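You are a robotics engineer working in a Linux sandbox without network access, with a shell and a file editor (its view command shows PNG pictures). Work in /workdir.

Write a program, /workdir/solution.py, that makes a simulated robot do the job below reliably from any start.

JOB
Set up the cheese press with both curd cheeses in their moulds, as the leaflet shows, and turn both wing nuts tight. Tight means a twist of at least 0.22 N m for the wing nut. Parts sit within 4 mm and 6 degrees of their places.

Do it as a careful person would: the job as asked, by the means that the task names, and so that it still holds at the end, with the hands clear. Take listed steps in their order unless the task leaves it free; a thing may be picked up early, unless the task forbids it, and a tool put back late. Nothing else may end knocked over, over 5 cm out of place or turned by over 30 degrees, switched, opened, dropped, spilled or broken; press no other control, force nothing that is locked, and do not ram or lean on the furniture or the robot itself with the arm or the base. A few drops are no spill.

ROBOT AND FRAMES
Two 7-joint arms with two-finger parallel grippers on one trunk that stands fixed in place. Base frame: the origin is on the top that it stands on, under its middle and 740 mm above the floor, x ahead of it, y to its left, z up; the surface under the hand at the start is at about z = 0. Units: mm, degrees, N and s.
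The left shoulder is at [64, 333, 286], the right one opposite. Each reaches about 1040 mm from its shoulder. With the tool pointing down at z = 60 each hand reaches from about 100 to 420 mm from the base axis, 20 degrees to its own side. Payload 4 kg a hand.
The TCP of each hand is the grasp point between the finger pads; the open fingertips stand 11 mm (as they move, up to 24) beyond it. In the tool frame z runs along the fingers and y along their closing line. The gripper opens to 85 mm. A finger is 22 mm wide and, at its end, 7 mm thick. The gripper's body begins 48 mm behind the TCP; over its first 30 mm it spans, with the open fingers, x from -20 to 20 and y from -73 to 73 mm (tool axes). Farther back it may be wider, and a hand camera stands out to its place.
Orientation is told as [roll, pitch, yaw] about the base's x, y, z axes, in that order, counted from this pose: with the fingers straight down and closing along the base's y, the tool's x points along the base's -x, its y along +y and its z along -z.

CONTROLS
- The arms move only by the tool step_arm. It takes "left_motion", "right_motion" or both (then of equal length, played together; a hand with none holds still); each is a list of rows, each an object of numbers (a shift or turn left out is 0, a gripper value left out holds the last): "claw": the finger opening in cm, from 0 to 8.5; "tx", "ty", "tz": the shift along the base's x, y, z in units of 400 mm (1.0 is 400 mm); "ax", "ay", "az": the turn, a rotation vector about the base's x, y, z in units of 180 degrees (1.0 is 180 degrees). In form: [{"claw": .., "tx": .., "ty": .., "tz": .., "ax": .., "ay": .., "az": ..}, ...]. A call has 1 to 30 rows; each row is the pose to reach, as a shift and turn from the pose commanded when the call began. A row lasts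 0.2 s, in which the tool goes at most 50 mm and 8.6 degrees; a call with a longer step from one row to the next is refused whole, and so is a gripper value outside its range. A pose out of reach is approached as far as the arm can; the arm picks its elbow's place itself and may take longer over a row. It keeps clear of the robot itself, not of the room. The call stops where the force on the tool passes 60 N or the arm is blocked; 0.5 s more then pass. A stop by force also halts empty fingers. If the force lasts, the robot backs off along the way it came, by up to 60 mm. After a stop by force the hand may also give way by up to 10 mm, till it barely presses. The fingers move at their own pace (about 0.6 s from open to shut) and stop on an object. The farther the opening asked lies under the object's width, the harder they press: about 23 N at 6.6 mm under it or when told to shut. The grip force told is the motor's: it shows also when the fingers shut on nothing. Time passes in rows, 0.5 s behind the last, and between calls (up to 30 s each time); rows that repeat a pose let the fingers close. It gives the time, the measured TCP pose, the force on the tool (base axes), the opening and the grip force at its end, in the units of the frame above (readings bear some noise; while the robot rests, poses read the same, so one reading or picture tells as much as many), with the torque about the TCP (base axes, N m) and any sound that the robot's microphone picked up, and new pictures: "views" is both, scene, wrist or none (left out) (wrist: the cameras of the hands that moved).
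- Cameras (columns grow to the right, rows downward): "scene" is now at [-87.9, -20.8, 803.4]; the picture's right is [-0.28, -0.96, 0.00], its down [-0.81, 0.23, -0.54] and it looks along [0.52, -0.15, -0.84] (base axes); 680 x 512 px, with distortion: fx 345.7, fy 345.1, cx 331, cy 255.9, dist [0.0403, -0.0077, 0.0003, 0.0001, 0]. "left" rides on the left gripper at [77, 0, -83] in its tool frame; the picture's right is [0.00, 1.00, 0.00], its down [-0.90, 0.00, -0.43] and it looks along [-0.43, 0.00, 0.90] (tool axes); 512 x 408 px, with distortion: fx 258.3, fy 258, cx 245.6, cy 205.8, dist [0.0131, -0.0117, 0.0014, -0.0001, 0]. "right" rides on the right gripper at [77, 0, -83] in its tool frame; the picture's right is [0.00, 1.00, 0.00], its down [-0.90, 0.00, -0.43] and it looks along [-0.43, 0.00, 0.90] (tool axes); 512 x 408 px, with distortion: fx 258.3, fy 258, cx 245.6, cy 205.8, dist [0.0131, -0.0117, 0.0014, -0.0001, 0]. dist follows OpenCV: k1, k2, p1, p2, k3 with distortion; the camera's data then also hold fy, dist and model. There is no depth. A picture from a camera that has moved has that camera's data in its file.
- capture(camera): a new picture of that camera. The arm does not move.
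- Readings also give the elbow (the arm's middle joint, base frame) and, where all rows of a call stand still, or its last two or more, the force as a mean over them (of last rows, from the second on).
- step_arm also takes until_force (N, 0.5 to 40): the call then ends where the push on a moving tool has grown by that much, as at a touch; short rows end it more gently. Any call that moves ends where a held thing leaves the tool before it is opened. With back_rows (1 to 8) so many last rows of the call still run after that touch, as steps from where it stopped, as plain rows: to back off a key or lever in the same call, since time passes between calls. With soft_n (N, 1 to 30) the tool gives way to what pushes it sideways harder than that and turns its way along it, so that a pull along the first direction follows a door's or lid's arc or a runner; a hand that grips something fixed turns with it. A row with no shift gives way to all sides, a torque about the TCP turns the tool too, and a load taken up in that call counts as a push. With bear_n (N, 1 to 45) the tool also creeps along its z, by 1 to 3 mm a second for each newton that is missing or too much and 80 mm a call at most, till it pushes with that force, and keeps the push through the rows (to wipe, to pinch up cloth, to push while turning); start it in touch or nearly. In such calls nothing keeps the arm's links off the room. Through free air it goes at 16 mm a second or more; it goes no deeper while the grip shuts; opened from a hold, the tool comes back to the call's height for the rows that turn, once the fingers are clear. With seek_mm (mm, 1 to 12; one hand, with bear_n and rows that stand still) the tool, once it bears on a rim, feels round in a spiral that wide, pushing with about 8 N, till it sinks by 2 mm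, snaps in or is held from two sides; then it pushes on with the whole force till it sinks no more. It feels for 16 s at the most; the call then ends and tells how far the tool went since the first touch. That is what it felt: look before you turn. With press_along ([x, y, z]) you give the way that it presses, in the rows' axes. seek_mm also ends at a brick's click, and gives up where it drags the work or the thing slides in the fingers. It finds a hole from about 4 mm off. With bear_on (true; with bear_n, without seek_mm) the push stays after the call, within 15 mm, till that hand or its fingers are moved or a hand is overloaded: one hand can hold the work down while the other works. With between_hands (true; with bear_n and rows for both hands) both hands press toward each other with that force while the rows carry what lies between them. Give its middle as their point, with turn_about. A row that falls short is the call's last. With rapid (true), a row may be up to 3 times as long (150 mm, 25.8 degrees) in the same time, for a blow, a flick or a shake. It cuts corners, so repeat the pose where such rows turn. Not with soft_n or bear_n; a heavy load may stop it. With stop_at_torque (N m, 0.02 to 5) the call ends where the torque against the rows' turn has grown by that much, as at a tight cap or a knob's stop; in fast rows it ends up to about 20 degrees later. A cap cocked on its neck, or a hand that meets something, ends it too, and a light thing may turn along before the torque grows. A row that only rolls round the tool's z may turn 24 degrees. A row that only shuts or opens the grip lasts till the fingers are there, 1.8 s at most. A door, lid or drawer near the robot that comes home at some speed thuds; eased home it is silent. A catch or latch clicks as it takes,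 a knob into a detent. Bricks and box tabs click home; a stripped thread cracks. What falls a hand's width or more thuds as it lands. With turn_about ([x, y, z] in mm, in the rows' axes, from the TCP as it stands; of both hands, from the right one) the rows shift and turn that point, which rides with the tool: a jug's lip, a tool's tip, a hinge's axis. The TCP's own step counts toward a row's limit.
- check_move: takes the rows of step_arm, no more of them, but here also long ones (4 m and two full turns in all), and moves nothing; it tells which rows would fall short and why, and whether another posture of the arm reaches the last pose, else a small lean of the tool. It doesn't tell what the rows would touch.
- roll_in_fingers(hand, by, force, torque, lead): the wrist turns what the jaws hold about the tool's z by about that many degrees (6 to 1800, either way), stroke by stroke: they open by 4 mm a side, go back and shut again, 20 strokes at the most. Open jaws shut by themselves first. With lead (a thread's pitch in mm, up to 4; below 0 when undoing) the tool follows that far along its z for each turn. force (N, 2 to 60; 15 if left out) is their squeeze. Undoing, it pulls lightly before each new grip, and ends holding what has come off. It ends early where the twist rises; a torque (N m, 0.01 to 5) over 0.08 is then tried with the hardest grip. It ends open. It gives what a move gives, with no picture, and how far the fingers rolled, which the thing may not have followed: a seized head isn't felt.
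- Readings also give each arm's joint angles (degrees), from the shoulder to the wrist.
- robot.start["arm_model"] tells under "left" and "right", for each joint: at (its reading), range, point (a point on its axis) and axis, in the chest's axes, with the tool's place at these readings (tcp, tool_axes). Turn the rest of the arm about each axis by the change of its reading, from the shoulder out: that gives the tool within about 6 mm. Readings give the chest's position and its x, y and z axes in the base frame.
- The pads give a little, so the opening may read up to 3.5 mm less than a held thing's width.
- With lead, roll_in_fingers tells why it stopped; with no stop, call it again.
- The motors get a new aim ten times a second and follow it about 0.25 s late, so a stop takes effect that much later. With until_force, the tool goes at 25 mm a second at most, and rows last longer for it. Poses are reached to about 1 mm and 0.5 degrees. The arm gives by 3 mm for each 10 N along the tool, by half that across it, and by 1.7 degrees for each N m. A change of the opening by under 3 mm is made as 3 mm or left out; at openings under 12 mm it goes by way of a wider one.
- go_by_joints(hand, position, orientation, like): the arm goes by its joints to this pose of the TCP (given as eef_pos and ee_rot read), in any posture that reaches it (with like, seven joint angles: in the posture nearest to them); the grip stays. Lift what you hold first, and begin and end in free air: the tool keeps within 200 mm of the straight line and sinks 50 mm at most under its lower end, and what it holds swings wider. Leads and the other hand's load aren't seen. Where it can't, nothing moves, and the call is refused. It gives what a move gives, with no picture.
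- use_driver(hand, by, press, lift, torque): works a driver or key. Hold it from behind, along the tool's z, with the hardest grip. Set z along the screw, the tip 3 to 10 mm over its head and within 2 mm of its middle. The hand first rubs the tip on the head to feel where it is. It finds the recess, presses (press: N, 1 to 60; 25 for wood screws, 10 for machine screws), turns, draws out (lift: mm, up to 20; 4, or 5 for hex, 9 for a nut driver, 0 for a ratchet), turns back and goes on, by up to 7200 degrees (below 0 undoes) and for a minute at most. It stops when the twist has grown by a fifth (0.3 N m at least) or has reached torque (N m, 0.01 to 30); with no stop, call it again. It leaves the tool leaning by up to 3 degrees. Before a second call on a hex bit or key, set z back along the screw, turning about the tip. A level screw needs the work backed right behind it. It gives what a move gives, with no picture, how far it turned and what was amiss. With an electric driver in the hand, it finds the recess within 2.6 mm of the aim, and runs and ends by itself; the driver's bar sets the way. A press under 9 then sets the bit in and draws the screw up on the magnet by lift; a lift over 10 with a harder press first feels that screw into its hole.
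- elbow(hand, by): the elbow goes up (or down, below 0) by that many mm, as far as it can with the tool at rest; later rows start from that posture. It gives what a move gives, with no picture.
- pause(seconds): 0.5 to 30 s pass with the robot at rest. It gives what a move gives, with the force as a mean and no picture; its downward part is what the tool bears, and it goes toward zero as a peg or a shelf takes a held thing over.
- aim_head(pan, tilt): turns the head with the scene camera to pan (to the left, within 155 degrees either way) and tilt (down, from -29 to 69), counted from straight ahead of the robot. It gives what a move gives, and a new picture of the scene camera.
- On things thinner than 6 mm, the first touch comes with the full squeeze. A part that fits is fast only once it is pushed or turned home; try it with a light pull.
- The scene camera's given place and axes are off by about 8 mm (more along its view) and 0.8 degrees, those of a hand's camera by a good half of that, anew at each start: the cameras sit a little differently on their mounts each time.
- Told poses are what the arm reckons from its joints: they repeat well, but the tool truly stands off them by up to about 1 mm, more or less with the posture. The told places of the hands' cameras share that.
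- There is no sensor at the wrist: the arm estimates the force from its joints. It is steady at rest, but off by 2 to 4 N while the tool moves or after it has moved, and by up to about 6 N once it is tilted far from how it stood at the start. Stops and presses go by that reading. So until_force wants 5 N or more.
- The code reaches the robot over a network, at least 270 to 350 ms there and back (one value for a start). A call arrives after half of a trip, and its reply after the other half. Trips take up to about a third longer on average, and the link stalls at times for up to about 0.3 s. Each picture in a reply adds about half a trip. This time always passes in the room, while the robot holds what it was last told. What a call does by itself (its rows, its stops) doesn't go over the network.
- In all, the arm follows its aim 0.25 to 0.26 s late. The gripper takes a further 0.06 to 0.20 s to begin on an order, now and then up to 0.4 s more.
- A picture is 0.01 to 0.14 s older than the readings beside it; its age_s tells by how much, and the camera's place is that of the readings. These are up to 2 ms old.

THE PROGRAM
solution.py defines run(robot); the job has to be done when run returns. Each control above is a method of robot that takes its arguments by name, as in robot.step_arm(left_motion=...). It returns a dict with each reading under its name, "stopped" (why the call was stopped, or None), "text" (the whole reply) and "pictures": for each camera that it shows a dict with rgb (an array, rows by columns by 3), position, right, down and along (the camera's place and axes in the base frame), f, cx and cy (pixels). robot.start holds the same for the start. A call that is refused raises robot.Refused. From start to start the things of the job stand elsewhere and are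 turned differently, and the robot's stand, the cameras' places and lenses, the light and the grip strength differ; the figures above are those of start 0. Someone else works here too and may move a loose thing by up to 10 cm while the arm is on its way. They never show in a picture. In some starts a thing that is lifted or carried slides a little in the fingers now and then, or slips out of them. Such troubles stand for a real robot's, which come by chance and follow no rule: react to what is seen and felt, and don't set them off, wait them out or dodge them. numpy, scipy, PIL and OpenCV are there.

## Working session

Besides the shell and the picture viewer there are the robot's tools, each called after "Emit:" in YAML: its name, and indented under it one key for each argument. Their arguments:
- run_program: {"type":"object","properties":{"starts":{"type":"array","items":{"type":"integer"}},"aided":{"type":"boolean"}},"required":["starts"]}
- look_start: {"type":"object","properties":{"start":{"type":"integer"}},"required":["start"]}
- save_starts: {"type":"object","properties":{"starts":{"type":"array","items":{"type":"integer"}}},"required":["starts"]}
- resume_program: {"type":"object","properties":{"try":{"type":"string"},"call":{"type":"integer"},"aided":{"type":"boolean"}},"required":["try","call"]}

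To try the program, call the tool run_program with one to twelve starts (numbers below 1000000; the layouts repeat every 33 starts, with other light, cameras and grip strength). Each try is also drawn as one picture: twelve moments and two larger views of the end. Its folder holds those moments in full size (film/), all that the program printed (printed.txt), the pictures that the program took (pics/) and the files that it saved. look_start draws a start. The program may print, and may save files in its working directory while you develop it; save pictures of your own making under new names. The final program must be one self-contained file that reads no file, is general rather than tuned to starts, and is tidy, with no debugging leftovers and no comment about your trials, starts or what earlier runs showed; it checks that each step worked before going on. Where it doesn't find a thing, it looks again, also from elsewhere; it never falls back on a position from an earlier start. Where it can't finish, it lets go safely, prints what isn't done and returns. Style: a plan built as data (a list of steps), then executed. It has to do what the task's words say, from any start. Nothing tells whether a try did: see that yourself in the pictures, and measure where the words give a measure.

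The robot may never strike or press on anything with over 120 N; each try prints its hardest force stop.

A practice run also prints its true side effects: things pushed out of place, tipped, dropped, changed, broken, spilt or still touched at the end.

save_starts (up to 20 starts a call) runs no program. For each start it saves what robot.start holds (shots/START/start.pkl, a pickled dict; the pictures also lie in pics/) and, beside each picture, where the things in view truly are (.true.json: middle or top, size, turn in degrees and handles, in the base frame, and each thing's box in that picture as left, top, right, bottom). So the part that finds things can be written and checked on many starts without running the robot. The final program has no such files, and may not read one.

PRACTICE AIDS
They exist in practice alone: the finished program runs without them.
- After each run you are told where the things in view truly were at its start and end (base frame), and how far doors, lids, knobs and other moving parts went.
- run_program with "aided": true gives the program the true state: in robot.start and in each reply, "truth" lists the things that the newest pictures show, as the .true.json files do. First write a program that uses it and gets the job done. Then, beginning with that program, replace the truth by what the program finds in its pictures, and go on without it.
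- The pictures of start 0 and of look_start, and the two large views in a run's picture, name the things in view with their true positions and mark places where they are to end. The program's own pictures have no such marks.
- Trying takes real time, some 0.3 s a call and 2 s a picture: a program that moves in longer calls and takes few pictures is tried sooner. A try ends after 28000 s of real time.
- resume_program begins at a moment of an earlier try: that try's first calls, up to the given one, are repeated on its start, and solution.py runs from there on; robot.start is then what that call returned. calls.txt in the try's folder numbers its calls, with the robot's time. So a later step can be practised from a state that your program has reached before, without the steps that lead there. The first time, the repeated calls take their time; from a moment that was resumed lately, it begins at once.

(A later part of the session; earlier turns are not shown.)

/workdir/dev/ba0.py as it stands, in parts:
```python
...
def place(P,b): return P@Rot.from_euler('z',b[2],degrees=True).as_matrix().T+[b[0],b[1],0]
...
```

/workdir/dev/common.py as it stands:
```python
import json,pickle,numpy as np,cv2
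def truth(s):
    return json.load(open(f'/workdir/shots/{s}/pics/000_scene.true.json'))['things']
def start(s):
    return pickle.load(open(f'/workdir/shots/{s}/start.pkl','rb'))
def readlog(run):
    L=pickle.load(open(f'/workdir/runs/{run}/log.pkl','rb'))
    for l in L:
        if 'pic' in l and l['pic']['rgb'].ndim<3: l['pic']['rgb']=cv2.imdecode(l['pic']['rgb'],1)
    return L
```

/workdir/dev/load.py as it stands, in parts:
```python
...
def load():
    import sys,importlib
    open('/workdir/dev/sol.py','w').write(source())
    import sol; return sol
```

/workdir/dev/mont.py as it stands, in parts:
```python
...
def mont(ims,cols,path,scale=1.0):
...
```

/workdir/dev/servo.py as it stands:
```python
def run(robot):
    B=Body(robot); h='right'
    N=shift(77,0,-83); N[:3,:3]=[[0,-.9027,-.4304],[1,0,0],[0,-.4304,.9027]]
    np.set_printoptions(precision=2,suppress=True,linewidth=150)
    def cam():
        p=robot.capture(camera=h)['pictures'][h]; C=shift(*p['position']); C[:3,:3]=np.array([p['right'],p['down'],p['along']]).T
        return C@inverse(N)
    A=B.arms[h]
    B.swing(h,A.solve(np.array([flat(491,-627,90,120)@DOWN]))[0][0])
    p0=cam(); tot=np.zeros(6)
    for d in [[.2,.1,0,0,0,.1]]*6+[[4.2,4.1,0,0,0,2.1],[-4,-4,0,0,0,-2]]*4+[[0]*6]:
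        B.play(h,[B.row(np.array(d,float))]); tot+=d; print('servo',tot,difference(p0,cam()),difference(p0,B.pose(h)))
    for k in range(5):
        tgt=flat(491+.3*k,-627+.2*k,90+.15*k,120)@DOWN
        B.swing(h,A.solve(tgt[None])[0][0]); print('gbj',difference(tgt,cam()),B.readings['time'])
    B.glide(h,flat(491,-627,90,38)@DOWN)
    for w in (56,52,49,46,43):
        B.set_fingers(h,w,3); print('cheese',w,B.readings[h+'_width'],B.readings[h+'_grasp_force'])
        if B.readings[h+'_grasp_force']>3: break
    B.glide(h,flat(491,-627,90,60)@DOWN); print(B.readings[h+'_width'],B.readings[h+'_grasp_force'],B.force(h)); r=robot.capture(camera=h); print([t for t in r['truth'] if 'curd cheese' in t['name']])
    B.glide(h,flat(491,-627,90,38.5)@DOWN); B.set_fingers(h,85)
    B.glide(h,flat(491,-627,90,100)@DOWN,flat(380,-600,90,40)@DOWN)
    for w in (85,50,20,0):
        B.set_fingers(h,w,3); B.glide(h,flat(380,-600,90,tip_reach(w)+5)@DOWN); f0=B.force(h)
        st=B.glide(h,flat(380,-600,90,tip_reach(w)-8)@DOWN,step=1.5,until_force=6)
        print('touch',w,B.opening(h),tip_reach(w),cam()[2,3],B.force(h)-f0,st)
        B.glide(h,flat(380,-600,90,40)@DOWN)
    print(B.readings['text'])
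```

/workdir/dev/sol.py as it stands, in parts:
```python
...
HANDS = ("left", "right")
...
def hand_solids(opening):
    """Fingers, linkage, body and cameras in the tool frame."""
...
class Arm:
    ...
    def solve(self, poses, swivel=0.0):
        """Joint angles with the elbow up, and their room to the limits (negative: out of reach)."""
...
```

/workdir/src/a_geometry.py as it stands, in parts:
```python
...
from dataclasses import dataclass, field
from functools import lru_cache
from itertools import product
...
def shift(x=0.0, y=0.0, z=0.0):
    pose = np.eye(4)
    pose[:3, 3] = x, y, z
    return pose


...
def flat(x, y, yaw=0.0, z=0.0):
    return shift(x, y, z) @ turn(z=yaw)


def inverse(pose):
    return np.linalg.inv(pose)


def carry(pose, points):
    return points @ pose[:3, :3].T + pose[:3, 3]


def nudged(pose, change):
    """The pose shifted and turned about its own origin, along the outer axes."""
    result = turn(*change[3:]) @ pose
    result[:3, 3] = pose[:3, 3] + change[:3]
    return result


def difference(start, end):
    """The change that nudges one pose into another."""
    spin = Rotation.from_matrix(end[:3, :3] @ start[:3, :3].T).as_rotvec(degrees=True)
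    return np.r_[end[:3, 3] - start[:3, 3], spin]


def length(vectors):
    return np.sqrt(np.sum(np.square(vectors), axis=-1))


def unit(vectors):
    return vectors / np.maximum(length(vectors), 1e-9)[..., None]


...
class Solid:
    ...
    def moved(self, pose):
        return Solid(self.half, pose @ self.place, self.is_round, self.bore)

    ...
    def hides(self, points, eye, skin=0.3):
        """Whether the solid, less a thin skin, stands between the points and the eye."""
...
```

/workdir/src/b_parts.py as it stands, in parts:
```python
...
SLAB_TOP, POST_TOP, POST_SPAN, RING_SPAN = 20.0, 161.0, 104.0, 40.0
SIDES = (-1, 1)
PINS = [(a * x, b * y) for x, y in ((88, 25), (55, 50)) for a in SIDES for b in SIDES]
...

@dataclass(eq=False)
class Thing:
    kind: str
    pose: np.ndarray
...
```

View /workdir/v/a.png

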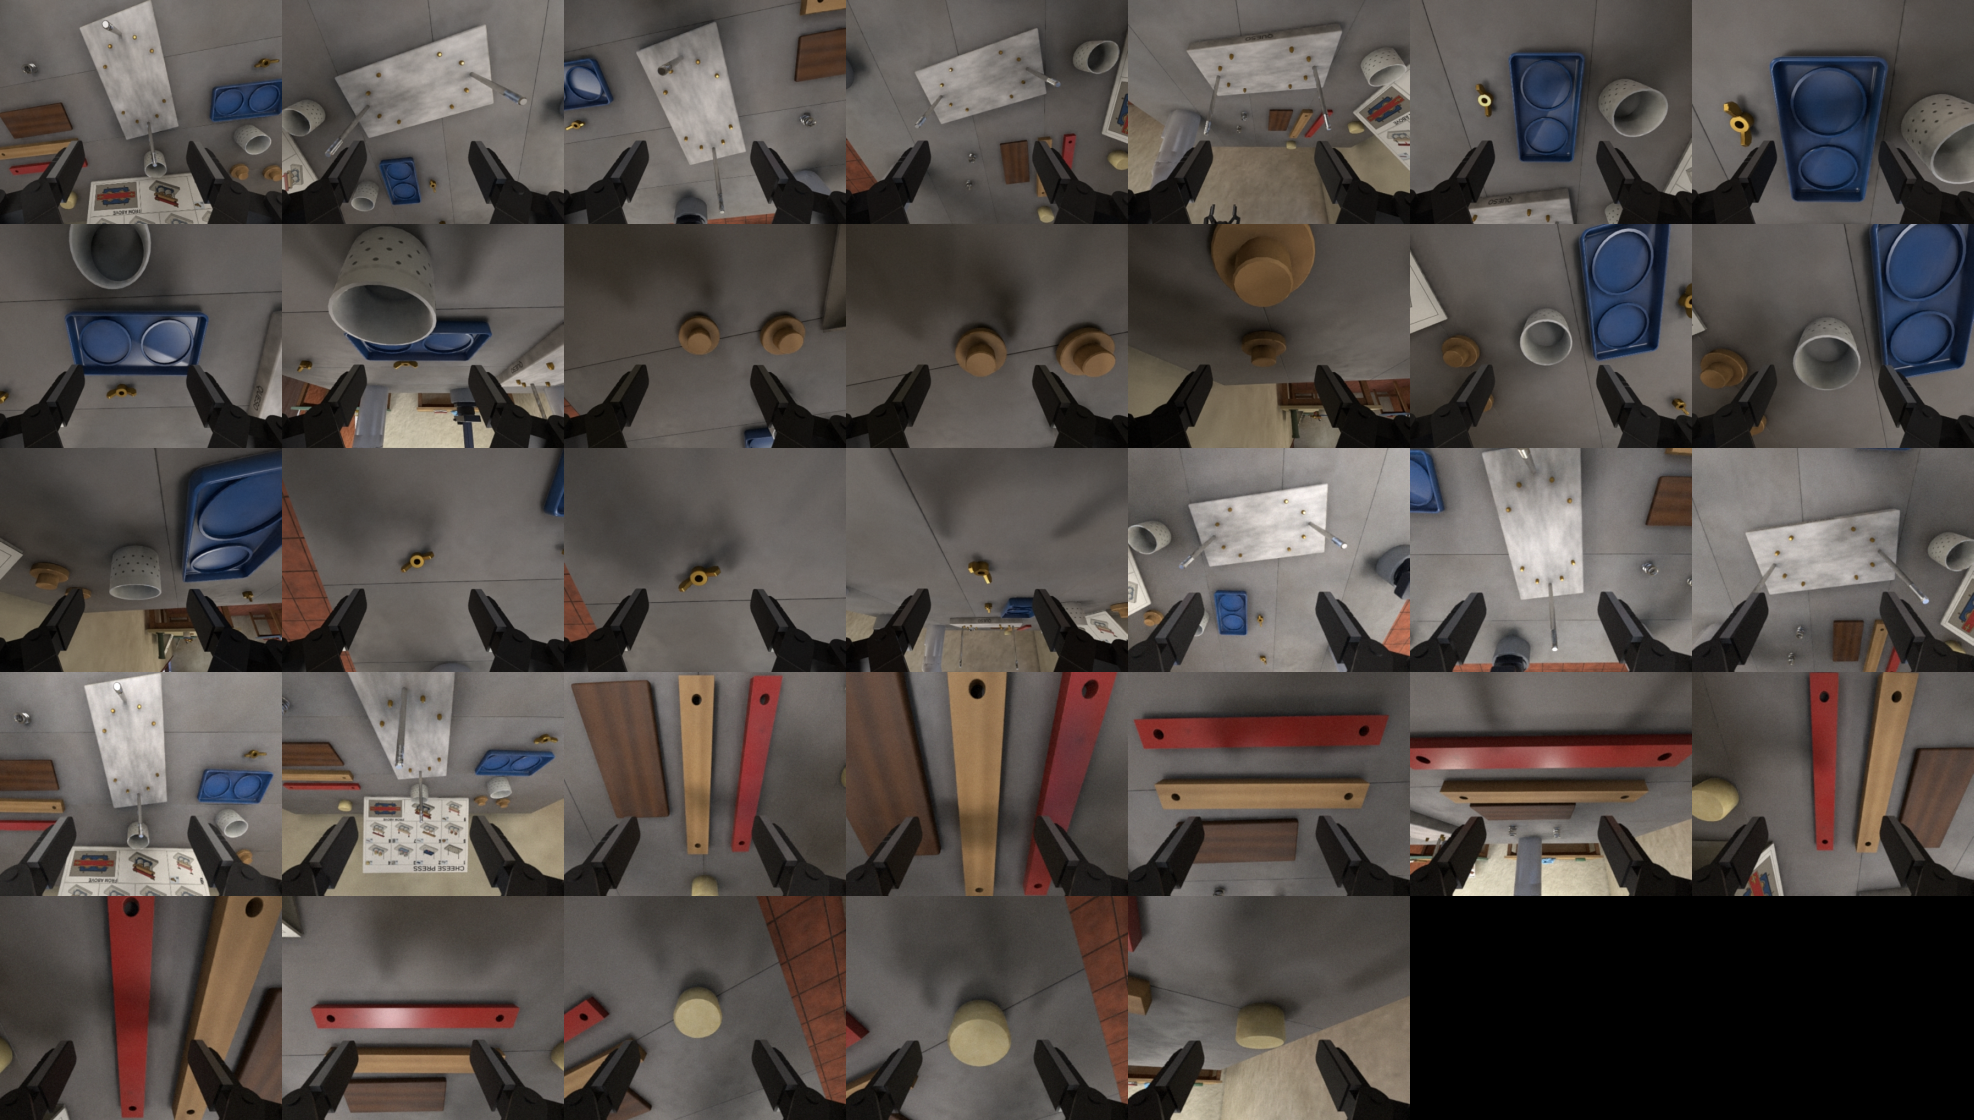

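View /workdir/start0/pics/000_scene.png

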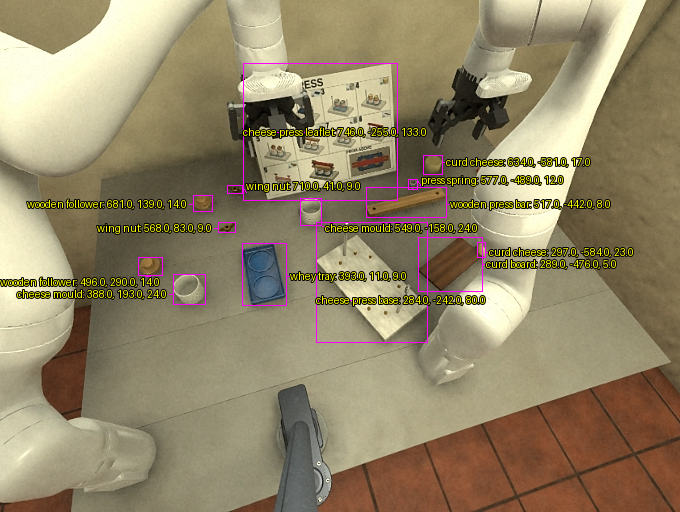

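```bash
cd /workdir/dev; cat > t1.py <<'E'
from common import *; from mont import *
def crop(l,c=(256,215),r=64):
    im=l['pic']['rgb'][c[1]-r:c[1]+r,c[0]-r:c[0]+r].astype(float); im=255*(im/np.percentile(im,99.7)).clip(0,1)**0.8
    return im.astype(np.uint8)
A=readlog('006_start12');B=readlog('006_start21');C=readlog('006_start27')
ims=[crop(A[11],(246,230)),crop(A[12],(246,225)),crop(A[14],(246,235),72)[8:-8,8:-8],crop(A[15],(246,225)),crop(A[17],(246,235)),crop(A[18],(246,220)),crop(B[17],(246,235)),crop(B[18],(246,220)),crop(C[17],(246,235)),crop(C[18],(246,220)),crop(A[32],(246,255)),crop(A[33],(246,235)),crop(B[31],(246,235)),crop(B[32],(246,220)),crop(C[35],(246,235))]
mont(ims,5,'../v/a.png',3)
E
python3 t1.py
```

```text
(no output)
```

View /workdir/v/a.png

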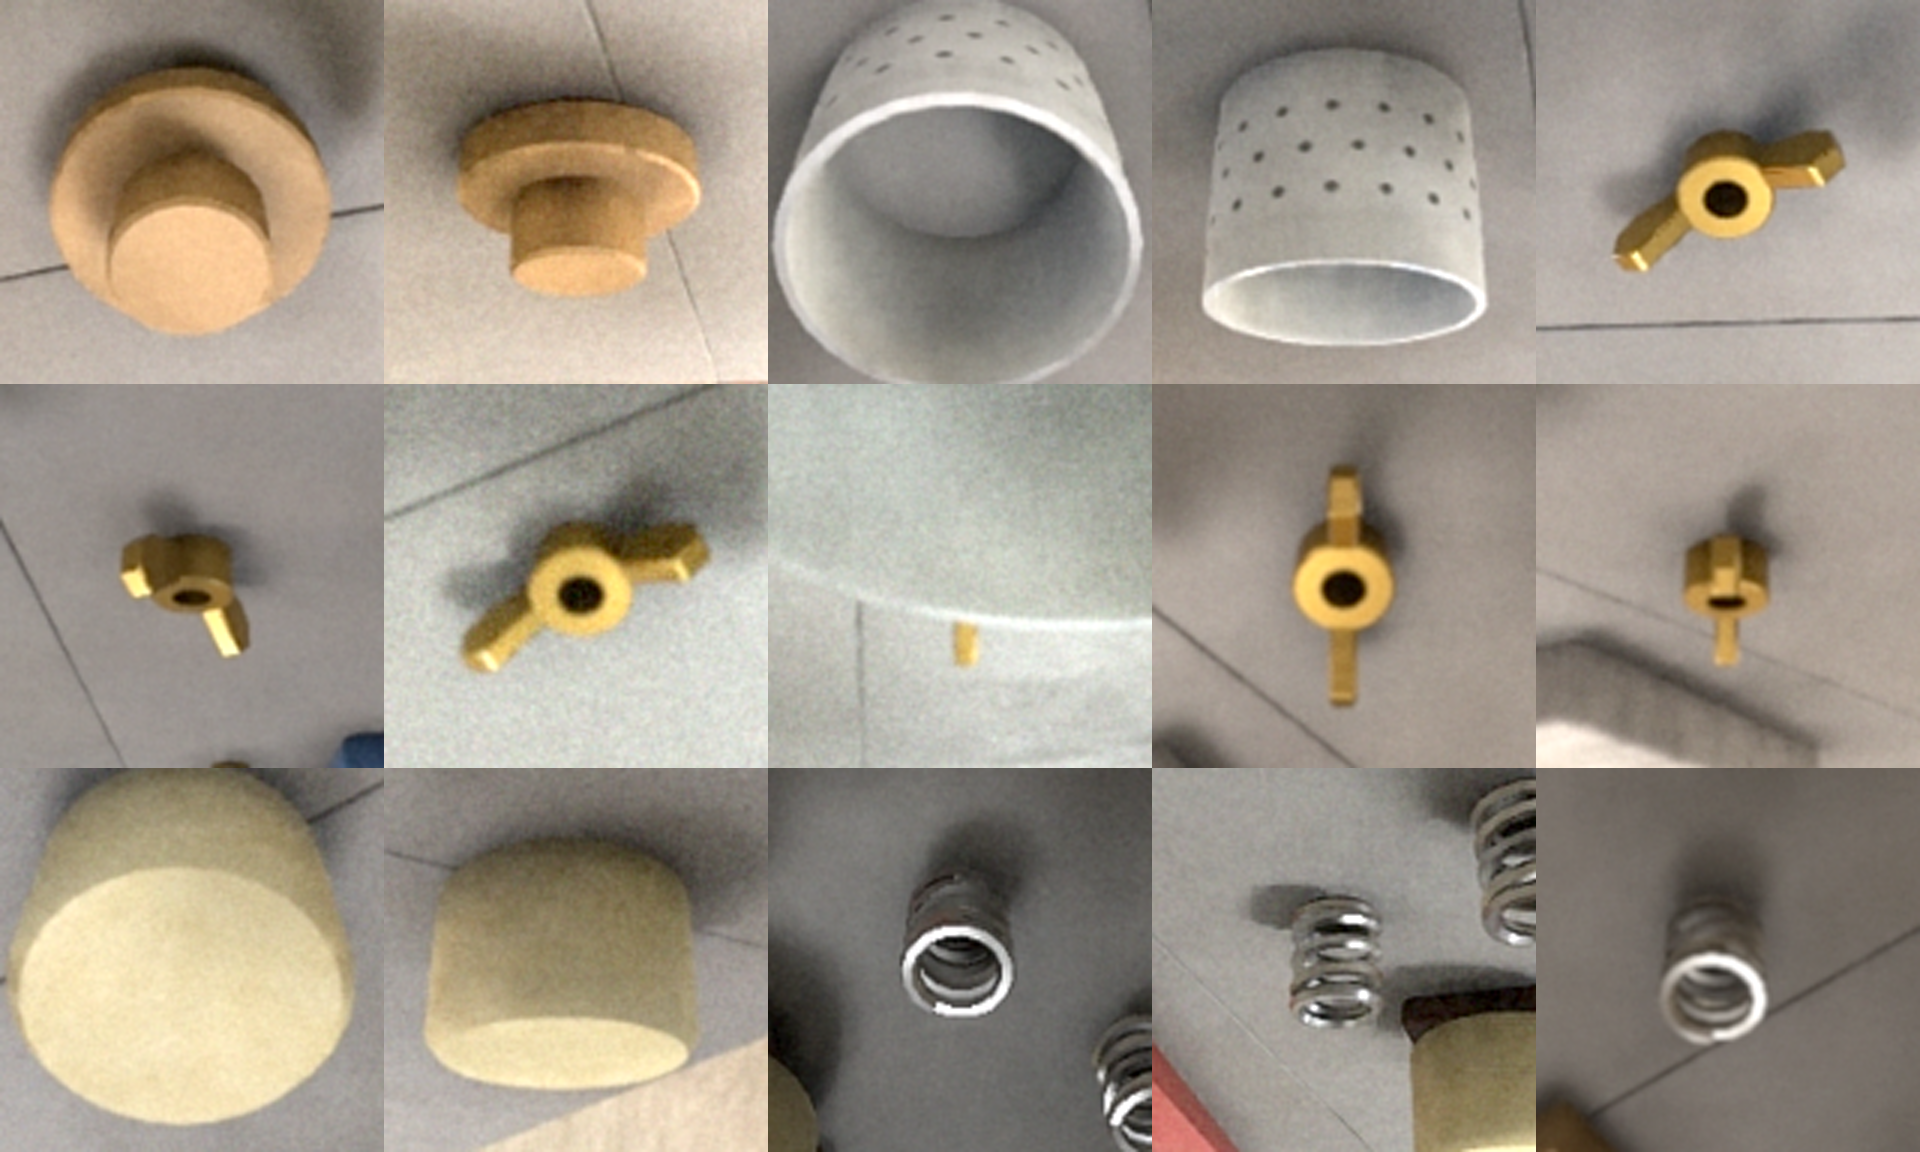

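```bash
cd /workdir; cat > src/c_vision.py <<'E'


# ------------------------------------------------------------------ measuring in pictures

class View:
    """A picture, the place of its camera, and the solids of the robot that may screen things."""

    def __init__(self, picture, mount=np.eye(4), screens=()):
        self.told = shift(*picture["position"])
        self.told[:3, :3] = Rotation.from_matrix(
            np.transpose([picture["right"], picture["down"], picture["along"]])).as_matrix()
        self.pose, self.screens = self.told @ mount, list(screens)
        self.focal, self.centre = np.array([picture["f"], picture["fy"]]), np.array([picture["cx"], picture["cy"]])
        self.distortion = np.array(picture["dist"], float)
        self.rgb = cv2.GaussianBlur(np.asarray(picture["rgb"], np.float32), (0, 0), 0.6)

    @property
    def eye(self):
        return self.pose[:3, 3]

    def project(self, points, pose=None):
        """Pixels of points; those far outside the picture go to a place where nothing is sampled."""
        local = carry(inverse(self.pose) if pose is None else pose, points)
        x, y = np.moveaxis(local[..., :2] / np.maximum(local[..., 2:], 1e-3), -1, 0)
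        k1, k2, p1, p2, k3 = self.distortion
        square = x * x + y * y
        swell = 1 + square * (k1 + square * (k2 + square * k3))
        pixels = np.stack([x * swell + 2 * p1 * x * y + p2 * (square + 2 * x * x),
                           y * swell + 2 * p2 * x * y + p1 * (square + 2 * y * y)], -1)
        return np.where(square[..., None] < 2.8, pixels * self.focal + self.centre, -99.0)

    def frames(self, pixels, margin=3):
        return ((pixels > margin) & (pixels < np.array(self.rgb.shape[1::-1]) - 1 - margin)).all(-1)

    def shows(self, points, solids=()):
        """Whether the points lie in the picture with nothing known in front of them."""
        shown = self.frames(self.project(points))
        for solid in [*self.screens, *solids]:
            shown[shown] = ~solid.hides(points[shown], self.eye)
        return shown

    @staticmethod
    def sample(image, pixels):
        spots = pixels.reshape(-1, 2).astype(np.float32)
        sheet = np.resize(spots, (len(spots) // 1024 + 1, 1024, 2))
        values = cv2.remap(image, sheet, None, cv2.INTER_LINEAR).reshape(-1, *image.shape[2:])
        return values[:len(spots)].reshape(*pixels.shape[:-1], *image.shape[2:])

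    @cached_property
    def faint(self):
        """For each pixel, the slope below which an edge is lost in the grain."""
        grey = self.rgb.mean(2)
        grain = np.median(np.abs(cv2.Sobel(self.rgb, -1, 1, 0) / 8))
        return 0.6 + 2.2 * grain + 0.012 * cv2.blur(grey, (7, 7))

    @cached_property
    def ridges(self):
        """The direction of the edges as a doubled angle, of length one where they are clear."""
        across, down = (cv2.Sobel(self.rgb, -1, *order) / 8 for order in ((1, 0), (0, 1)))
        xx, yy, xy = (cv2.GaussianBlur(part.mean(2), (0, 0), 0.6) for part in (across ** 2, down ** 2, across * down))
        return np.dstack([xx - yy, 2 * xy]) / (xx + yy + (1.5 * self.faint) ** 2)[..., None]


class Outline:
    """The edges of a thing that a view should show."""

    def __init__(self, view, thing, others=()):
        self.view, self.thing = view, thing
        strokes = edges_of(thing.kind, carry(inverse(thing.pose), view.eye))
        middles = carry(thing.pose, strokes.mean(1))
        solids = [solid for near in (thing, *others) for solid in near.solids]
        self.strokes = strokes[view.shows(middles, solids)]
        self.points = self.strokes.mean(1)

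    def trace(self, poses):
        """Pixels, normals and lengths of the strokes, with the thing at these poses."""
        ends = self.view.project(np.einsum("...ij,nkj->...nki", poses[..., :3, :3], self.strokes)
                                 + poses[..., None, None, :3, 3])
        run = ends[..., 1, :] - ends[..., 0, :]
        return ends.mean(-2), unit(run[..., ::-1] * [1, -1]), np.minimum(length(run), 4.0)

    def match(self, poses):
        """How well the picture's edges follow the outline at each pose, up to 1."""
        pixels, normals, lengths = self.trace(poses)
        x, y = np.moveaxis(normals, -1, 0)
        agreement = np.sum(self.view.sample(self.view.ridges, pixels) * np.stack([x * x - y * y, 2 * x * y], -1), -1)
        return np.sum(agreement * lengths, -1) / (lengths.sum(-1) + 10)

    def snap(self, pose, reach):
        """For each stroke the likeliest edge within reach: its pixel, the normal and a weight."""
        pixels, normals, lengths = self.trace(pose)
        offsets = np.arange(-reach - 1.0, reach + 1.01, 0.5)
        tangents = normals[:, ::-1] * [1, -1]
        spots = pixels[:, None] + offsets[:, None] * normals[:, None]
        profile = np.mean([self.view.sample(self.view.rgb, spots + side * tangents[:, None]) for side in (-1, 0, 1)], 0)
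        slope = length(profile[:, 2:] - profile[:, :-2]) / np.sqrt(3)
        before, middle, after = slope[:, :-2], slope[:, 1:-1], slope[:, 2:]
        clear = middle ** 2 / (middle ** 2 + (1.5 * self.view.sample(self.view.faint, pixels)[:, None] + 1e-3) ** 2)
        merit = np.where((middle >= before) & (middle > after), clear * middle ** 0.3, 0)
        best = np.argmax(merit * np.exp(-(offsets[2:-2] / reach) ** 2 * 1.5), 1)
        pick = np.arange(len(best)), best
        bend = np.minimum(before[pick] + after[pick] - 2 * middle[pick], -1e-6)
        found = offsets[2:-2][best] + np.clip(0.25 * (before[pick] - after[pick]) / bend, -0.25, 0.25)
        return pixels + found[:, None] * normals, normals, (merit[pick] > 0) * clear[pick] * np.sqrt(lengths / 4)


def adjust(outlines, place, spread, reaches=(3.0, 2.0, 1.5)):
    """The change, expected within `spread`, that lays outlines on the edges of their pictures.

    `place(change)` gives for each outline the poses of its camera and of its thing.
    """
    spread = np.array(spread, float)
    change = np.zeros(len(spread))

    def misses(change):
        return np.concatenate([
            np.sum((outline.view.project(outline.points, inverse(camera) @ pose) - pixels) * normals, 1)
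            for outline, (camera, pose), (pixels, normals, _) in zip(outlines, place(change), edges)])

    for reach in reaches:
        edges = [outline.snap(outline.view.pose @ inverse(camera) @ pose, reach)
                 for outline, (camera, pose) in zip(outlines, place(change))]
        trust = np.concatenate([weights for _, _, weights in edges]) ** 2
        miss = misses(change)
        rates = np.transpose([(misses(change + 0.01 * step) - miss) / 0.01 for step in np.eye(len(spread))])
        step = np.zeros(len(spread))
        for _ in range(8):
            weights = trust / (1 + ((miss + rates @ step) / (0.25 * reach)) ** 2) ** 2
            step = -np.linalg.solve(rates.T * weights @ rates + np.diag(0.5 / spread ** 2),
                                    rates.T * weights @ miss + 0.5 * change / spread ** 2)
        change = change + step
    return change
E
python3 - <<'E'
import re
p='/workdir/src/a_geometry.py'; s=open(p).read()
s=s.replace("from functools import lru_cache","from functools import cached_property, lru_cache")
open(p,'w').write(s)
p='/workdir/src/b_parts.py'; s=open(p).read()
s=s.replace('''

@dataclass(eq=False)''','''

def strokes(*corners, spacing=3.0):
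    """A line through the corners, cut into short pieces."""
    pieces = []
    for start, end in zip(corners, corners[1:]):
        points = np.linspace(start, end, int(np.ceil(length(np.subtract(end, start)) / spacing)) + 1)
        pieces.append(np.stack([points[:-1], points[1:]], 1))
    return np.vstack(pieces)


def ring(radius, z, x=0.0, y=0.0):
    count = max(14, int(2.1 * radius))
    angles = np.linspace(0, 2 * np.pi, count + 1)
    points = np.c_[np.cos(angles), np.sin(angles), 0 * angles] * radius / np.cos(np.pi / count) + (x, y, z)
    return np.stack([points[:-1], points[1:]], 1)


def border(long, wide, z, corner=0.0):
    """The four sides of a level rectangle, without its rounded corners."""
    x, y = long / 2, wide / 2
    return np.vstack([strokes((corner - x, s * y, z), (x - corner, s * y, z), spacing=6) for s in SIDES]
                     + [strokes((s * x, corner - y, z), (s * x, y - corner, z)) for s in SIDES])


def crate(long, wide, high, corner=0.0):
    return [border(long, wide, 0, corner), border(long, wide, high, corner)]


WING = [(9, 0, 10), (19, 0, 18), (23, 0, 15)]
EDGES = {
    "base": crate(270, 140, SLAB_TOP, 3) + [ring(4, POST_TOP, s * POST_SPAN) for s in SIDES],
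    "tray": crate(164, 88, 18, 8) + [border(158, 82, 18, 6)]
    + [ring(radius, 8, s * RING_SPAN) for s in SIDES for radius in (34, 31.5)],
    "mould": [ring(30, 48), ring(27.5, 48), ring(30, 0), ring(27.5, 0)],
    "cheese": [ring(23.5, 34), ring(24, 0)],
    "follower": [ring(26, 0), ring(26, 10), ring(14, 28)],
    "wooden bar": crate(244, 34, 16) + [ring(5, 16, s * POST_SPAN) for s in SIDES],
    "spring": [ring(10.2, 24), ring(7.5, 24)],
    "red bar": crate(244, 28, 12) + [ring(5, 12, s * POST_SPAN) for s in SIDES],
    "wing nut": [ring(9, 10), ring(3.4, 10), ring(9, 0)]
    + [strokes(*(np.array(WING) * (s, 1, 1) + (0, 2.5 * t, 0))) for s in SIDES for t in SIDES],
    "board": crate(170, 80, 10, 3),
}
FLANKS = {
    "base": [(4, SLAB_TOP + 5, POST_TOP - 2, s * POST_SPAN, 0) for s in SIDES] + [(4, SLAB_TOP, 26, x, y) for x, y in PINS],
    "mould": [(30, 0, 48, 0, 0)],
    "cheese": [(25.5, 3, 31, 0, 0)],
    "follower": [(26, 0, 10, 0, 0), (14, 10, 28, 0, 0)],
    "spring": [(10, 0, 24, 0, 0)],
    "wing nut": [(9, 0, 10, 0, 0)],
}


def edges_of(kind, eye):
    """The sharp edges of a part and the flanks of its cylinders as seen from the eye."""
    edges = list(EDGES[kind])
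    for radius, z0, z1, x, y in FLANKS.get(kind, ()):
        distance = np.hypot(eye[0] - x, eye[1] - y)
        if distance > radius:
            for angle in np.arctan2(eye[1] - y, eye[0] - x) + np.arccos(radius / distance) * np.array(SIDES):
                foot = np.array([x + radius * np.cos(angle), y + radius * np.sin(angle), 0])
                edges.append(strokes(foot + (0, 0, z0), foot + (0, 0, z1)))
    return np.vstack(edges)


@dataclass(eq=False)''')
open(p,'w').write(s)
E
cat >> dev/common.py <<'E'
NAMES={'cheese press base':'base','whey tray':'tray','wooden press bar':'wooden bar','red top bar':'red bar','cheese mould':'mould','curd cheese':'cheese','wooden follower':'follower','press spring':'spring','wing nut':'wing nut','curd board':'board','cheese press leaflet':'leaflet'}
def things_of(S,truth):
    return [S.Thing(NAMES[t['name']],S.flat(*t['centre'][:2],t['yaw'],max(0,t['foot_top_z'][0]))) for t in truth]
def overlay(view,outs,zoom=4,pad=12,poses=None,box=None):
    tr=[o.trace(o.thing.pose if poses is None else p)[0] for o,p in zip(outs,poses or outs)]
    al=np.vstack(tr)
    if box is None:
        lo=np.maximum(al.min(0)-pad,0).astype(int); hi=np.minimum(al.max(0)+pad,view.rgb.shape[1::-1]).astype(int)
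    else: lo,hi=np.array(box[:2]),np.array(box[2:])
    if zoom>20: zoom=zoom/max(hi-lo)
    im=view.rgb[lo[1]:hi[1],lo[0]:hi[0]]; im=(255*(im/np.percentile(im,99.7)).clip(0,1)**0.8).astype(np.uint8)
    im=cv2.resize(im,None,fx=zoom,fy=zoom,interpolation=cv2.INTER_CUBIC)
    for p in (al-lo+.5)*zoom-.5: cv2.circle(im,(int(p[0]*16),int(p[1]*16)),16,(0,255,0),-1,cv2.LINE_AA,4)
    return im
E
cd dev; cat > cal.py <<'E'
from common import *; from mont import *; from load import load; S=load(); from sol import *
import time
NOM=shift(77,0,-83); NOM[:3,:3]=Rotation.from_matrix([[0,-.9027,-.4304],[1,0,0],[0,-.4304,.9027]]).as_matrix()
def mk(l,mount=np.eye(4)):
    v=View(l['pic'],mount); tool=v.told@inverse(NOM)
    v.screens=[s.moved(tool) for s in hand_solids(int(round(min(85,l['readings'][l['hand']+'_width']))))]
    return v
def search(o,r=10,st=1.,yaws=(0,)):
    g=np.arange(-r,r+.01,st); P=np.array([nudged(o.thing.pose,np.array([0,0,0,0,0,a])) for a in yaws]); 
    H=np.repeat(P[:,None],len(g)**2,1); H[:,:,:2,3]+=np.array(list(product(g,g))); H=H.reshape(-1,4,4)
    m=o.match(H); return H[m.argmax()],m.max()
def calib(L,h,verbose=False):
    ls=[l for l in L if l['tag']=='base' and l['hand']==h]
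    base=[t for t in things_of(S,ls[-1]['truth']) if t.kind=='base'][0]
    V=[mk(l) for l in ls]; seen=[]
    for v in V:
        o=Outline(v,base); p,m=search(o,10,1.5,(-1,0,1)); o=Outline(v,Thing('base',p))
        c=adjust([o],lambda c:[(v.pose,nudged(p,c))],[3,3,5,1,1,1],(4,3,2)); seen.append(nudged(p,c))
        if verbose: print(m,difference(base.pose,seen[-1]).round(2),o.match(seen[-1]))
    def pl(c): return [(v.told@nudged(np.eye(4),c[:6]),nudged(base.pose,np.r_[c[6:8],0,0,0,c[8]])) for v in V]
    def res(c): return np.concatenate([(carry(inverse(cam)@b,PTS)-carry(inverse(v.told)@s,PTS)).ravel() for (cam,b),v,s in zip(pl(c),V,seen)]+[c[:6]*.1])
    PTS=np.array([(100,0,160),(-100,0,160),(100,60,20),(-100,60,20),(100,-60,20),(-100,-60,20.)])
    c0=least_squares(res,np.zeros(9)).x
    for _ in range(2):
        O=[]
        for v,(cam,b) in zip(V,pl(c0)): v.pose=cam; O.append(Outline(v,Thing('base',b)))
        c0=c0+adjust(O,lambda c:pl(c0+c),[5,5,5,1,1,1,5,5,2])
    if verbose: print(c0.round(2),[round(float(o.match(b)),2) for o,(cam,b) in zip(O,pl(c0))])
    return nudged(np.eye(4),c0[:6]),pl(c0)[0][1],O
if __name__=='__main__':
  for run in ('006_start12','006_start21','006_start27'):
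    L=readlog(run)
    for h in HANDS:
        t=time.time(); M,b,O=calib(L,h,True); print(time.time()-t)
  mont([overlay(o.view,[o],950) for o in O[1:]],2,'../v/a.png')
E
python3 cal.py
```

```text
0.7651181318127898 [ 1.32  1.63  1.69  0.81  0.14 -0.04] 0.7644318104265894
0.6755310169393894 [-0.31  0.43  2.14 -0.53  0.35 -0.17] 0.7482770370327997
0.7635738350989639 [-0.96 -1.48  0.75 -0.42 -0.16 -0.21] 0.7675523020337559
0.7524925612636452 [ 2.63 -0.66  1.41  0.43 -0.61 -0.01] 0.7595572839000887
0.610183706229015 [ 2.82 -0.26  2.09  0.13 -0.26  0.13] 0.6102089235722788
[ 0.63 -4.02  1.02 -0.52 -0.36 -0.19  0.86 -0.29 -0.08] [0.78, 0.75, 0.77, 0.76, 0.58]
1.075972080230713
0.5361636646660922 [ 5.77 -6.09 11.24 -0.64 -0.49 -0.27] 0.7369188879878786
0.4129112618578604 [ 0.54  1.36  4.46  0.42 -0.05 -0.82] 0.5190426981896017
0.47324353590136975 [ 1.44 -0.26  5.04  0.53  0.07 -0.06] 0.4921996589834327
0.5277135327114769 [-3.96 -5.08 10.65  0.15 -0.39 -0.14] 0.7276593227264703
0.5575834134484361 [-6.   -4.77  6.48 -0.25  0.48 -0.44] 0.7008924357434176
[ 2.32 -3.52 11.72 -0.58  0.18  0.54  1.68 -0.91 -0.62] [0.74, 0.74, 0.65, 0.78, 0.68]
0.9054920673370361
0.4474761160733341 [-6.27  2.02 10.67  0.52 -0.14 -0.5 ] 0.6700838934012299
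0.3945247760147606 [-2.46 -3.99 -0.07 -0.61  0.23 -0.71] 0.4113317061136001
0.43108507573381727 [ 4.2  -0.76 10.98 -0.02  0.2  -0.55] 0.6978120553260212
0.47524616438885336 [ 0.95  5.43 11.46  0.6  -0.04 -0.41] 0.6842526844031929
0.4057229188684391 [-0.51  5.78  3.01 -0.78  0.08 -0.47] 0.5211529827418256
[ 0.3  -4.37 12.04 -0.74 -0.14  0.05 -0.71  0.35 -0.67] [0.69, 0.66, 0.74, 0.68, 0.49]
0.9228401184082031
0.5969774323475424 [ 1.35  1.42 -6.22 -0.13 -0.23 -0.57] 0.7747518965968178
0.5103141458076914 [ 0.76  1.8  -6.4   0.11  0.29 -0.51] 0.7604127299303213
0.48035611079927193 [-0.46  1.07 -5.76  0.63 -0.33 -0.38] 0.6676939450012184
0.6269741529198172 [ 0.57  0.32 -7.08  0.36 -0.92 -0.5 ] 0.7795624340571158
0.5975992417128401 [ 5.67  0.68 -5.41  0.26 -0.23 -0.42] 0.7137109983853797
[ 0.67  3.88 -5.86  0.28  0.08 -0.38  0.43  0.86 -0.12] [0.0, 0.0, 0.0, 0.0, 0.0]
0.8270084857940674
0.6219727117472529 [-0.8   1.18  7.35  0.33 -0.35 -0.19] 0.7430371676778532
0.5343461822081678 [-2.29 -0.97  3.78 -0.18  1.05 -0.36] 0.6215988216085846
0.5184632214489296 [ 1.58 -1.42  6.9  -0.24 -0.06 -0.3 ] 0.7135220298933717
0.6320816765226207 [ 1.51  0.35  7.41 -0.04 -0.41 -0.21] 0.7453933927265258
0.5060266928613705 [ 1.24  0.45  2.28 -0.96  0.11 -0.23] 0.5862773022430563
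[-0.43 -3.11  7.39 -0.17  0.02 -0.55  0.22 -0.5   0.26] [0.76, 0.7, 0.72, 0.74, 0.55]
0.9412665367126465
0.5327335839276999 [ 1.63  4.37 -8.07 -0.47 -0.4  -0.37] 0.7362027883367039
0.3825218399151758 [-5.    2.1  -7.64  0.49 -0.31 -0.31] 0.6396340223899181
0.5227013500218631 [-2.56 -4.52 -7.34  0.55  0.42 -0.27] 0.7313010993571452
0.5878542540773307 [ 3.62 -2.58 -8.1  -0.66  0.02 -0.33] 0.7762265871144866
0.6328631762252923 [ 9.07 -0.25 -3.58  0.25 -0.06 -0.06] 0.6906639127446862
[-0.56 -1.82 -9.17 -0.22  0.72 -0.57 -0.35  0.01  0.57] [0.0, 0.0, 0.0, 0.0, 0.0]
0.9094624519348145Traceback (most recent call last):
  File "/workdir/dev/cal.py", line 35, in <module>
    mont([overlay(o.view,[o],950) for o in O[1:]],2,'../v/a.png')
          ~~~~~~~^^^^^^^^^^^^^^^^
  File "/workdir/dev/common.py", line 18, in overlay
    lo=np.maximum(al.min(0)-pad,0).astype(int); hi=np.minimum(al.max(0)+pad,view.rgb.shape[1::-1]).astype(int)
                  ~~~~~~^^^
    return umr_minimum(a, axis, None, out, keepdims, initial, where)
ValueError: zero-size array to reduction operation minimum which has no identity
```

View /workdir/v/a.png

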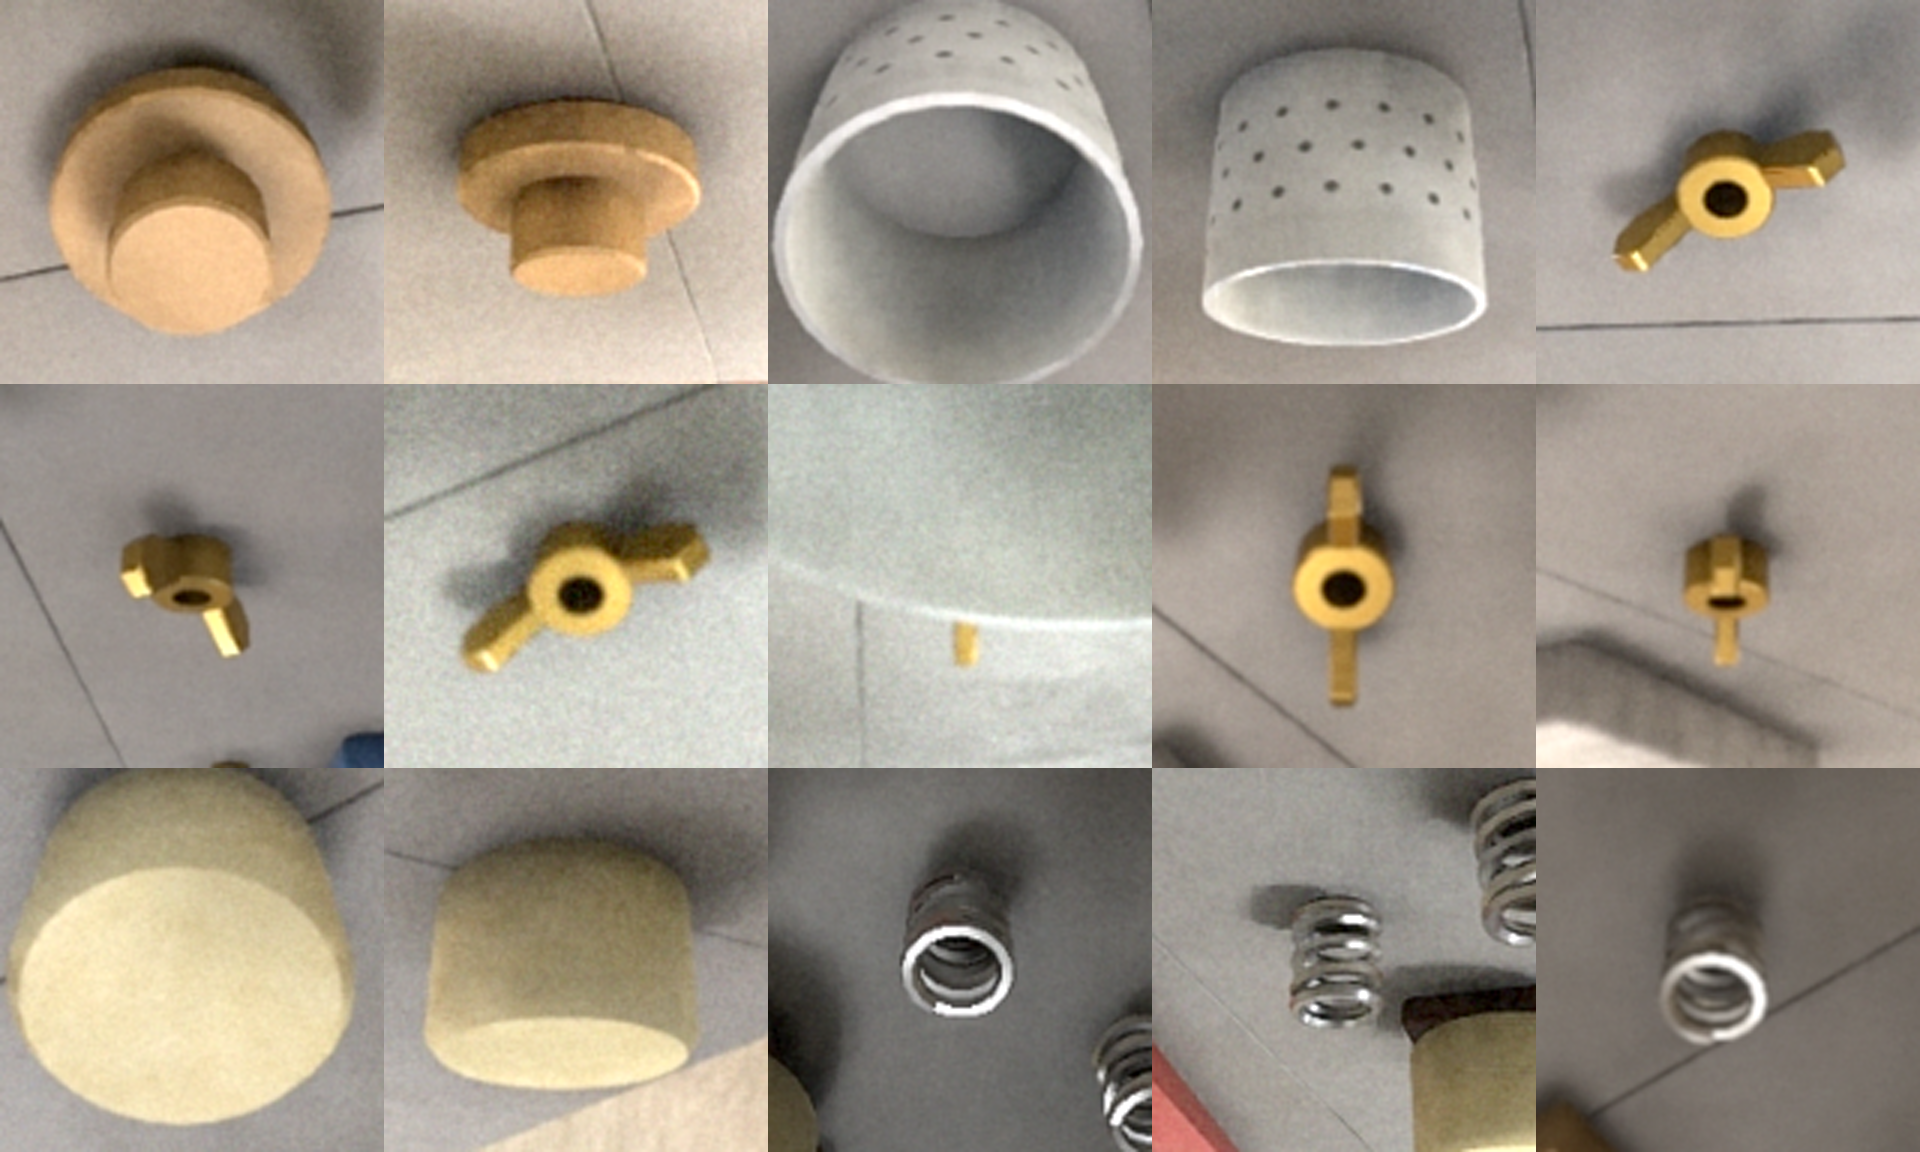

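```bash
cd /workdir/dev; python3 - <<'E'
s=open('cal.py').read()
s=s.replace("for s in hand_solids(int(round(min(85,l['readings'][l['hand']+'_width']))))]","for s in hand_solids(int(round(min(85,l['readings'][l['hand']+'_width'])))) if s.place[0,3]<30]")
s=s.replace("[3,3,5,1,1,1],(4,3,2))","[5,5,10,1,1,1],(8,6,4,3,2))")
open('cal.py','w').write(s)
E
python3 cal.py
```

```text
0.7651181318127898 [ 1.31  1.64  1.69  0.82  0.14 -0.05] 0.7639891341509406
0.6755310169393894 [-0.31  0.43  2.14 -0.53  0.35 -0.17] 0.7484462383751423
0.7635738350989639 [ 0.66 -1.43  1.58 -0.53  0.15 -0.1 ] 0.713449259312001
0.7524925612636452 [ 2.63 -0.65  1.42  0.43 -0.61 -0.01] 0.7595894168356443
0.610183706229015 [ 2.81 -0.25  2.11  0.13 -0.26  0.14] 0.6099900868731635
[ 0.64 -3.99  1.03 -0.51 -0.37 -0.18  0.87 -0.28 -0.09] [0.78, 0.75, 0.77, 0.76, 0.58]
0.9899940490722656
0.5361636646660922 [ 5.78 -6.1  11.27 -0.64 -0.48 -0.27] 0.7367109886365215
0.4129112618578604 [ 2.89  2.55  9.86  0.75 -1.22 -0.48] 0.5886332672523032
0.47324353590136975 [ 1.39 -0.21  5.16  0.57  0.1  -0.07] 0.4898450001207394
0.5277135327114769 [-3.85 -5.03 10.87  0.36 -0.05 -0.14] 0.7252292500381082
0.5575834134484361 [-6.21 -4.79  6.53 -0.28  0.45 -0.44] 0.7026936129802893
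[ 2.32 -3.52 11.71 -0.58  0.18  0.54  1.68 -0.91 -0.62] [0.74, 0.74, 0.65, 0.78, 0.69]
0.912153959274292
0.4474761160733341 [-6.24  2.06 10.74  0.8  -0.11 -0.49] 0.6688406593367447
0.3945247760147606 [-2.06 -4.2  11.8  -0.72  0.1  -0.71] 0.665046527717071
0.43108507573381727 [ 4.2  -0.73 10.96  0.02  0.22 -0.56] 0.699469448529125
0.47524616438885336 [ 0.94  5.44 11.52  0.6  -0.03 -0.41] 0.6836248588883714
0.4057229188684391 [-0.62  9.91  7.44  0.31 -0.16 -0.4 ] 0.5632772658438004
[ 0.41 -4.36 12.05 -0.73 -0.17  0.05 -0.72  0.35 -0.67] [0.7, 0.66, 0.72, 0.68, 0.48]
0.9984104633331299
0.5969774323475424 [ 1.35  1.43 -6.26 -0.13 -0.23 -0.57] 0.7751937558798335
0.5103141458076914 [ 0.73  1.79 -6.37  0.1   0.24 -0.52] 0.7600737356821877
0.48035611079927193 [-0.47  1.06 -5.78  0.6  -0.34 -0.37] 0.6679455204546154
0.6269741529198172 [ 0.6   0.31 -7.06  0.35 -0.78 -0.51] 0.7840151175288362
0.5975992417128401 [ 6.22  0.63 -5.51  0.22 -0.13 -0.43] 0.7101197506142173
[-0.21  3.09 -5.76  0.13  0.26 -0.47  0.81  1.04  0.03] [0.77, 0.75, 0.64, 0.81, 0.71]
0.9039907455444336
0.6219727117472529 [-0.77  1.16  7.48  0.45 -0.31 -0.17] 0.7464190629144123
0.5343461822081678 [-0.96 -1.36  7.78 -0.2   0.2  -0.37] 0.7069253901793308
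0.5184632214489296 [ 1.41 -1.43  7.53 -0.22  0.74 -0.25] 0.6968506617913556
0.6320816765226207 [ 1.28  0.37  7.43 -0.38 -0.6  -0.2 ] 0.7401828010628596
0.5060266928613705 [ 1.74  4.08  6.2   0.11  0.05 -0.26] 0.6100382171984926
[-0.43 -3.    7.42 -0.15  0.02 -0.55  0.23 -0.5   0.27] [0.76, 0.69, 0.71, 0.74, 0.54]
0.9450531005859375
0.5327335839276999 [ 1.7   4.35 -8.14 -0.62 -0.27 -0.36] 0.7383954130716737
0.3825218399151758 [-4.95  2.1  -7.71  0.5  -0.27 -0.31] 0.6351734428309401
0.5227013500218631 [-2.57 -4.54 -7.39  0.55  0.42 -0.27] 0.7317488693517554
0.5878542540773307 [ 3.73 -2.61 -7.92 -0.7   0.32 -0.34] 0.7781704039856322
0.6328631762252923 [ 9.06 -0.24 -3.64  0.26 -0.04 -0.07] 0.6905961486748082
[-0.02 -1.18 -9.47 -0.19  0.74 -1.13 -0.26 -0.13  1.04] [0.72, 0.62, 0.72, 0.79, 0.65]
0.8762249946594238
```

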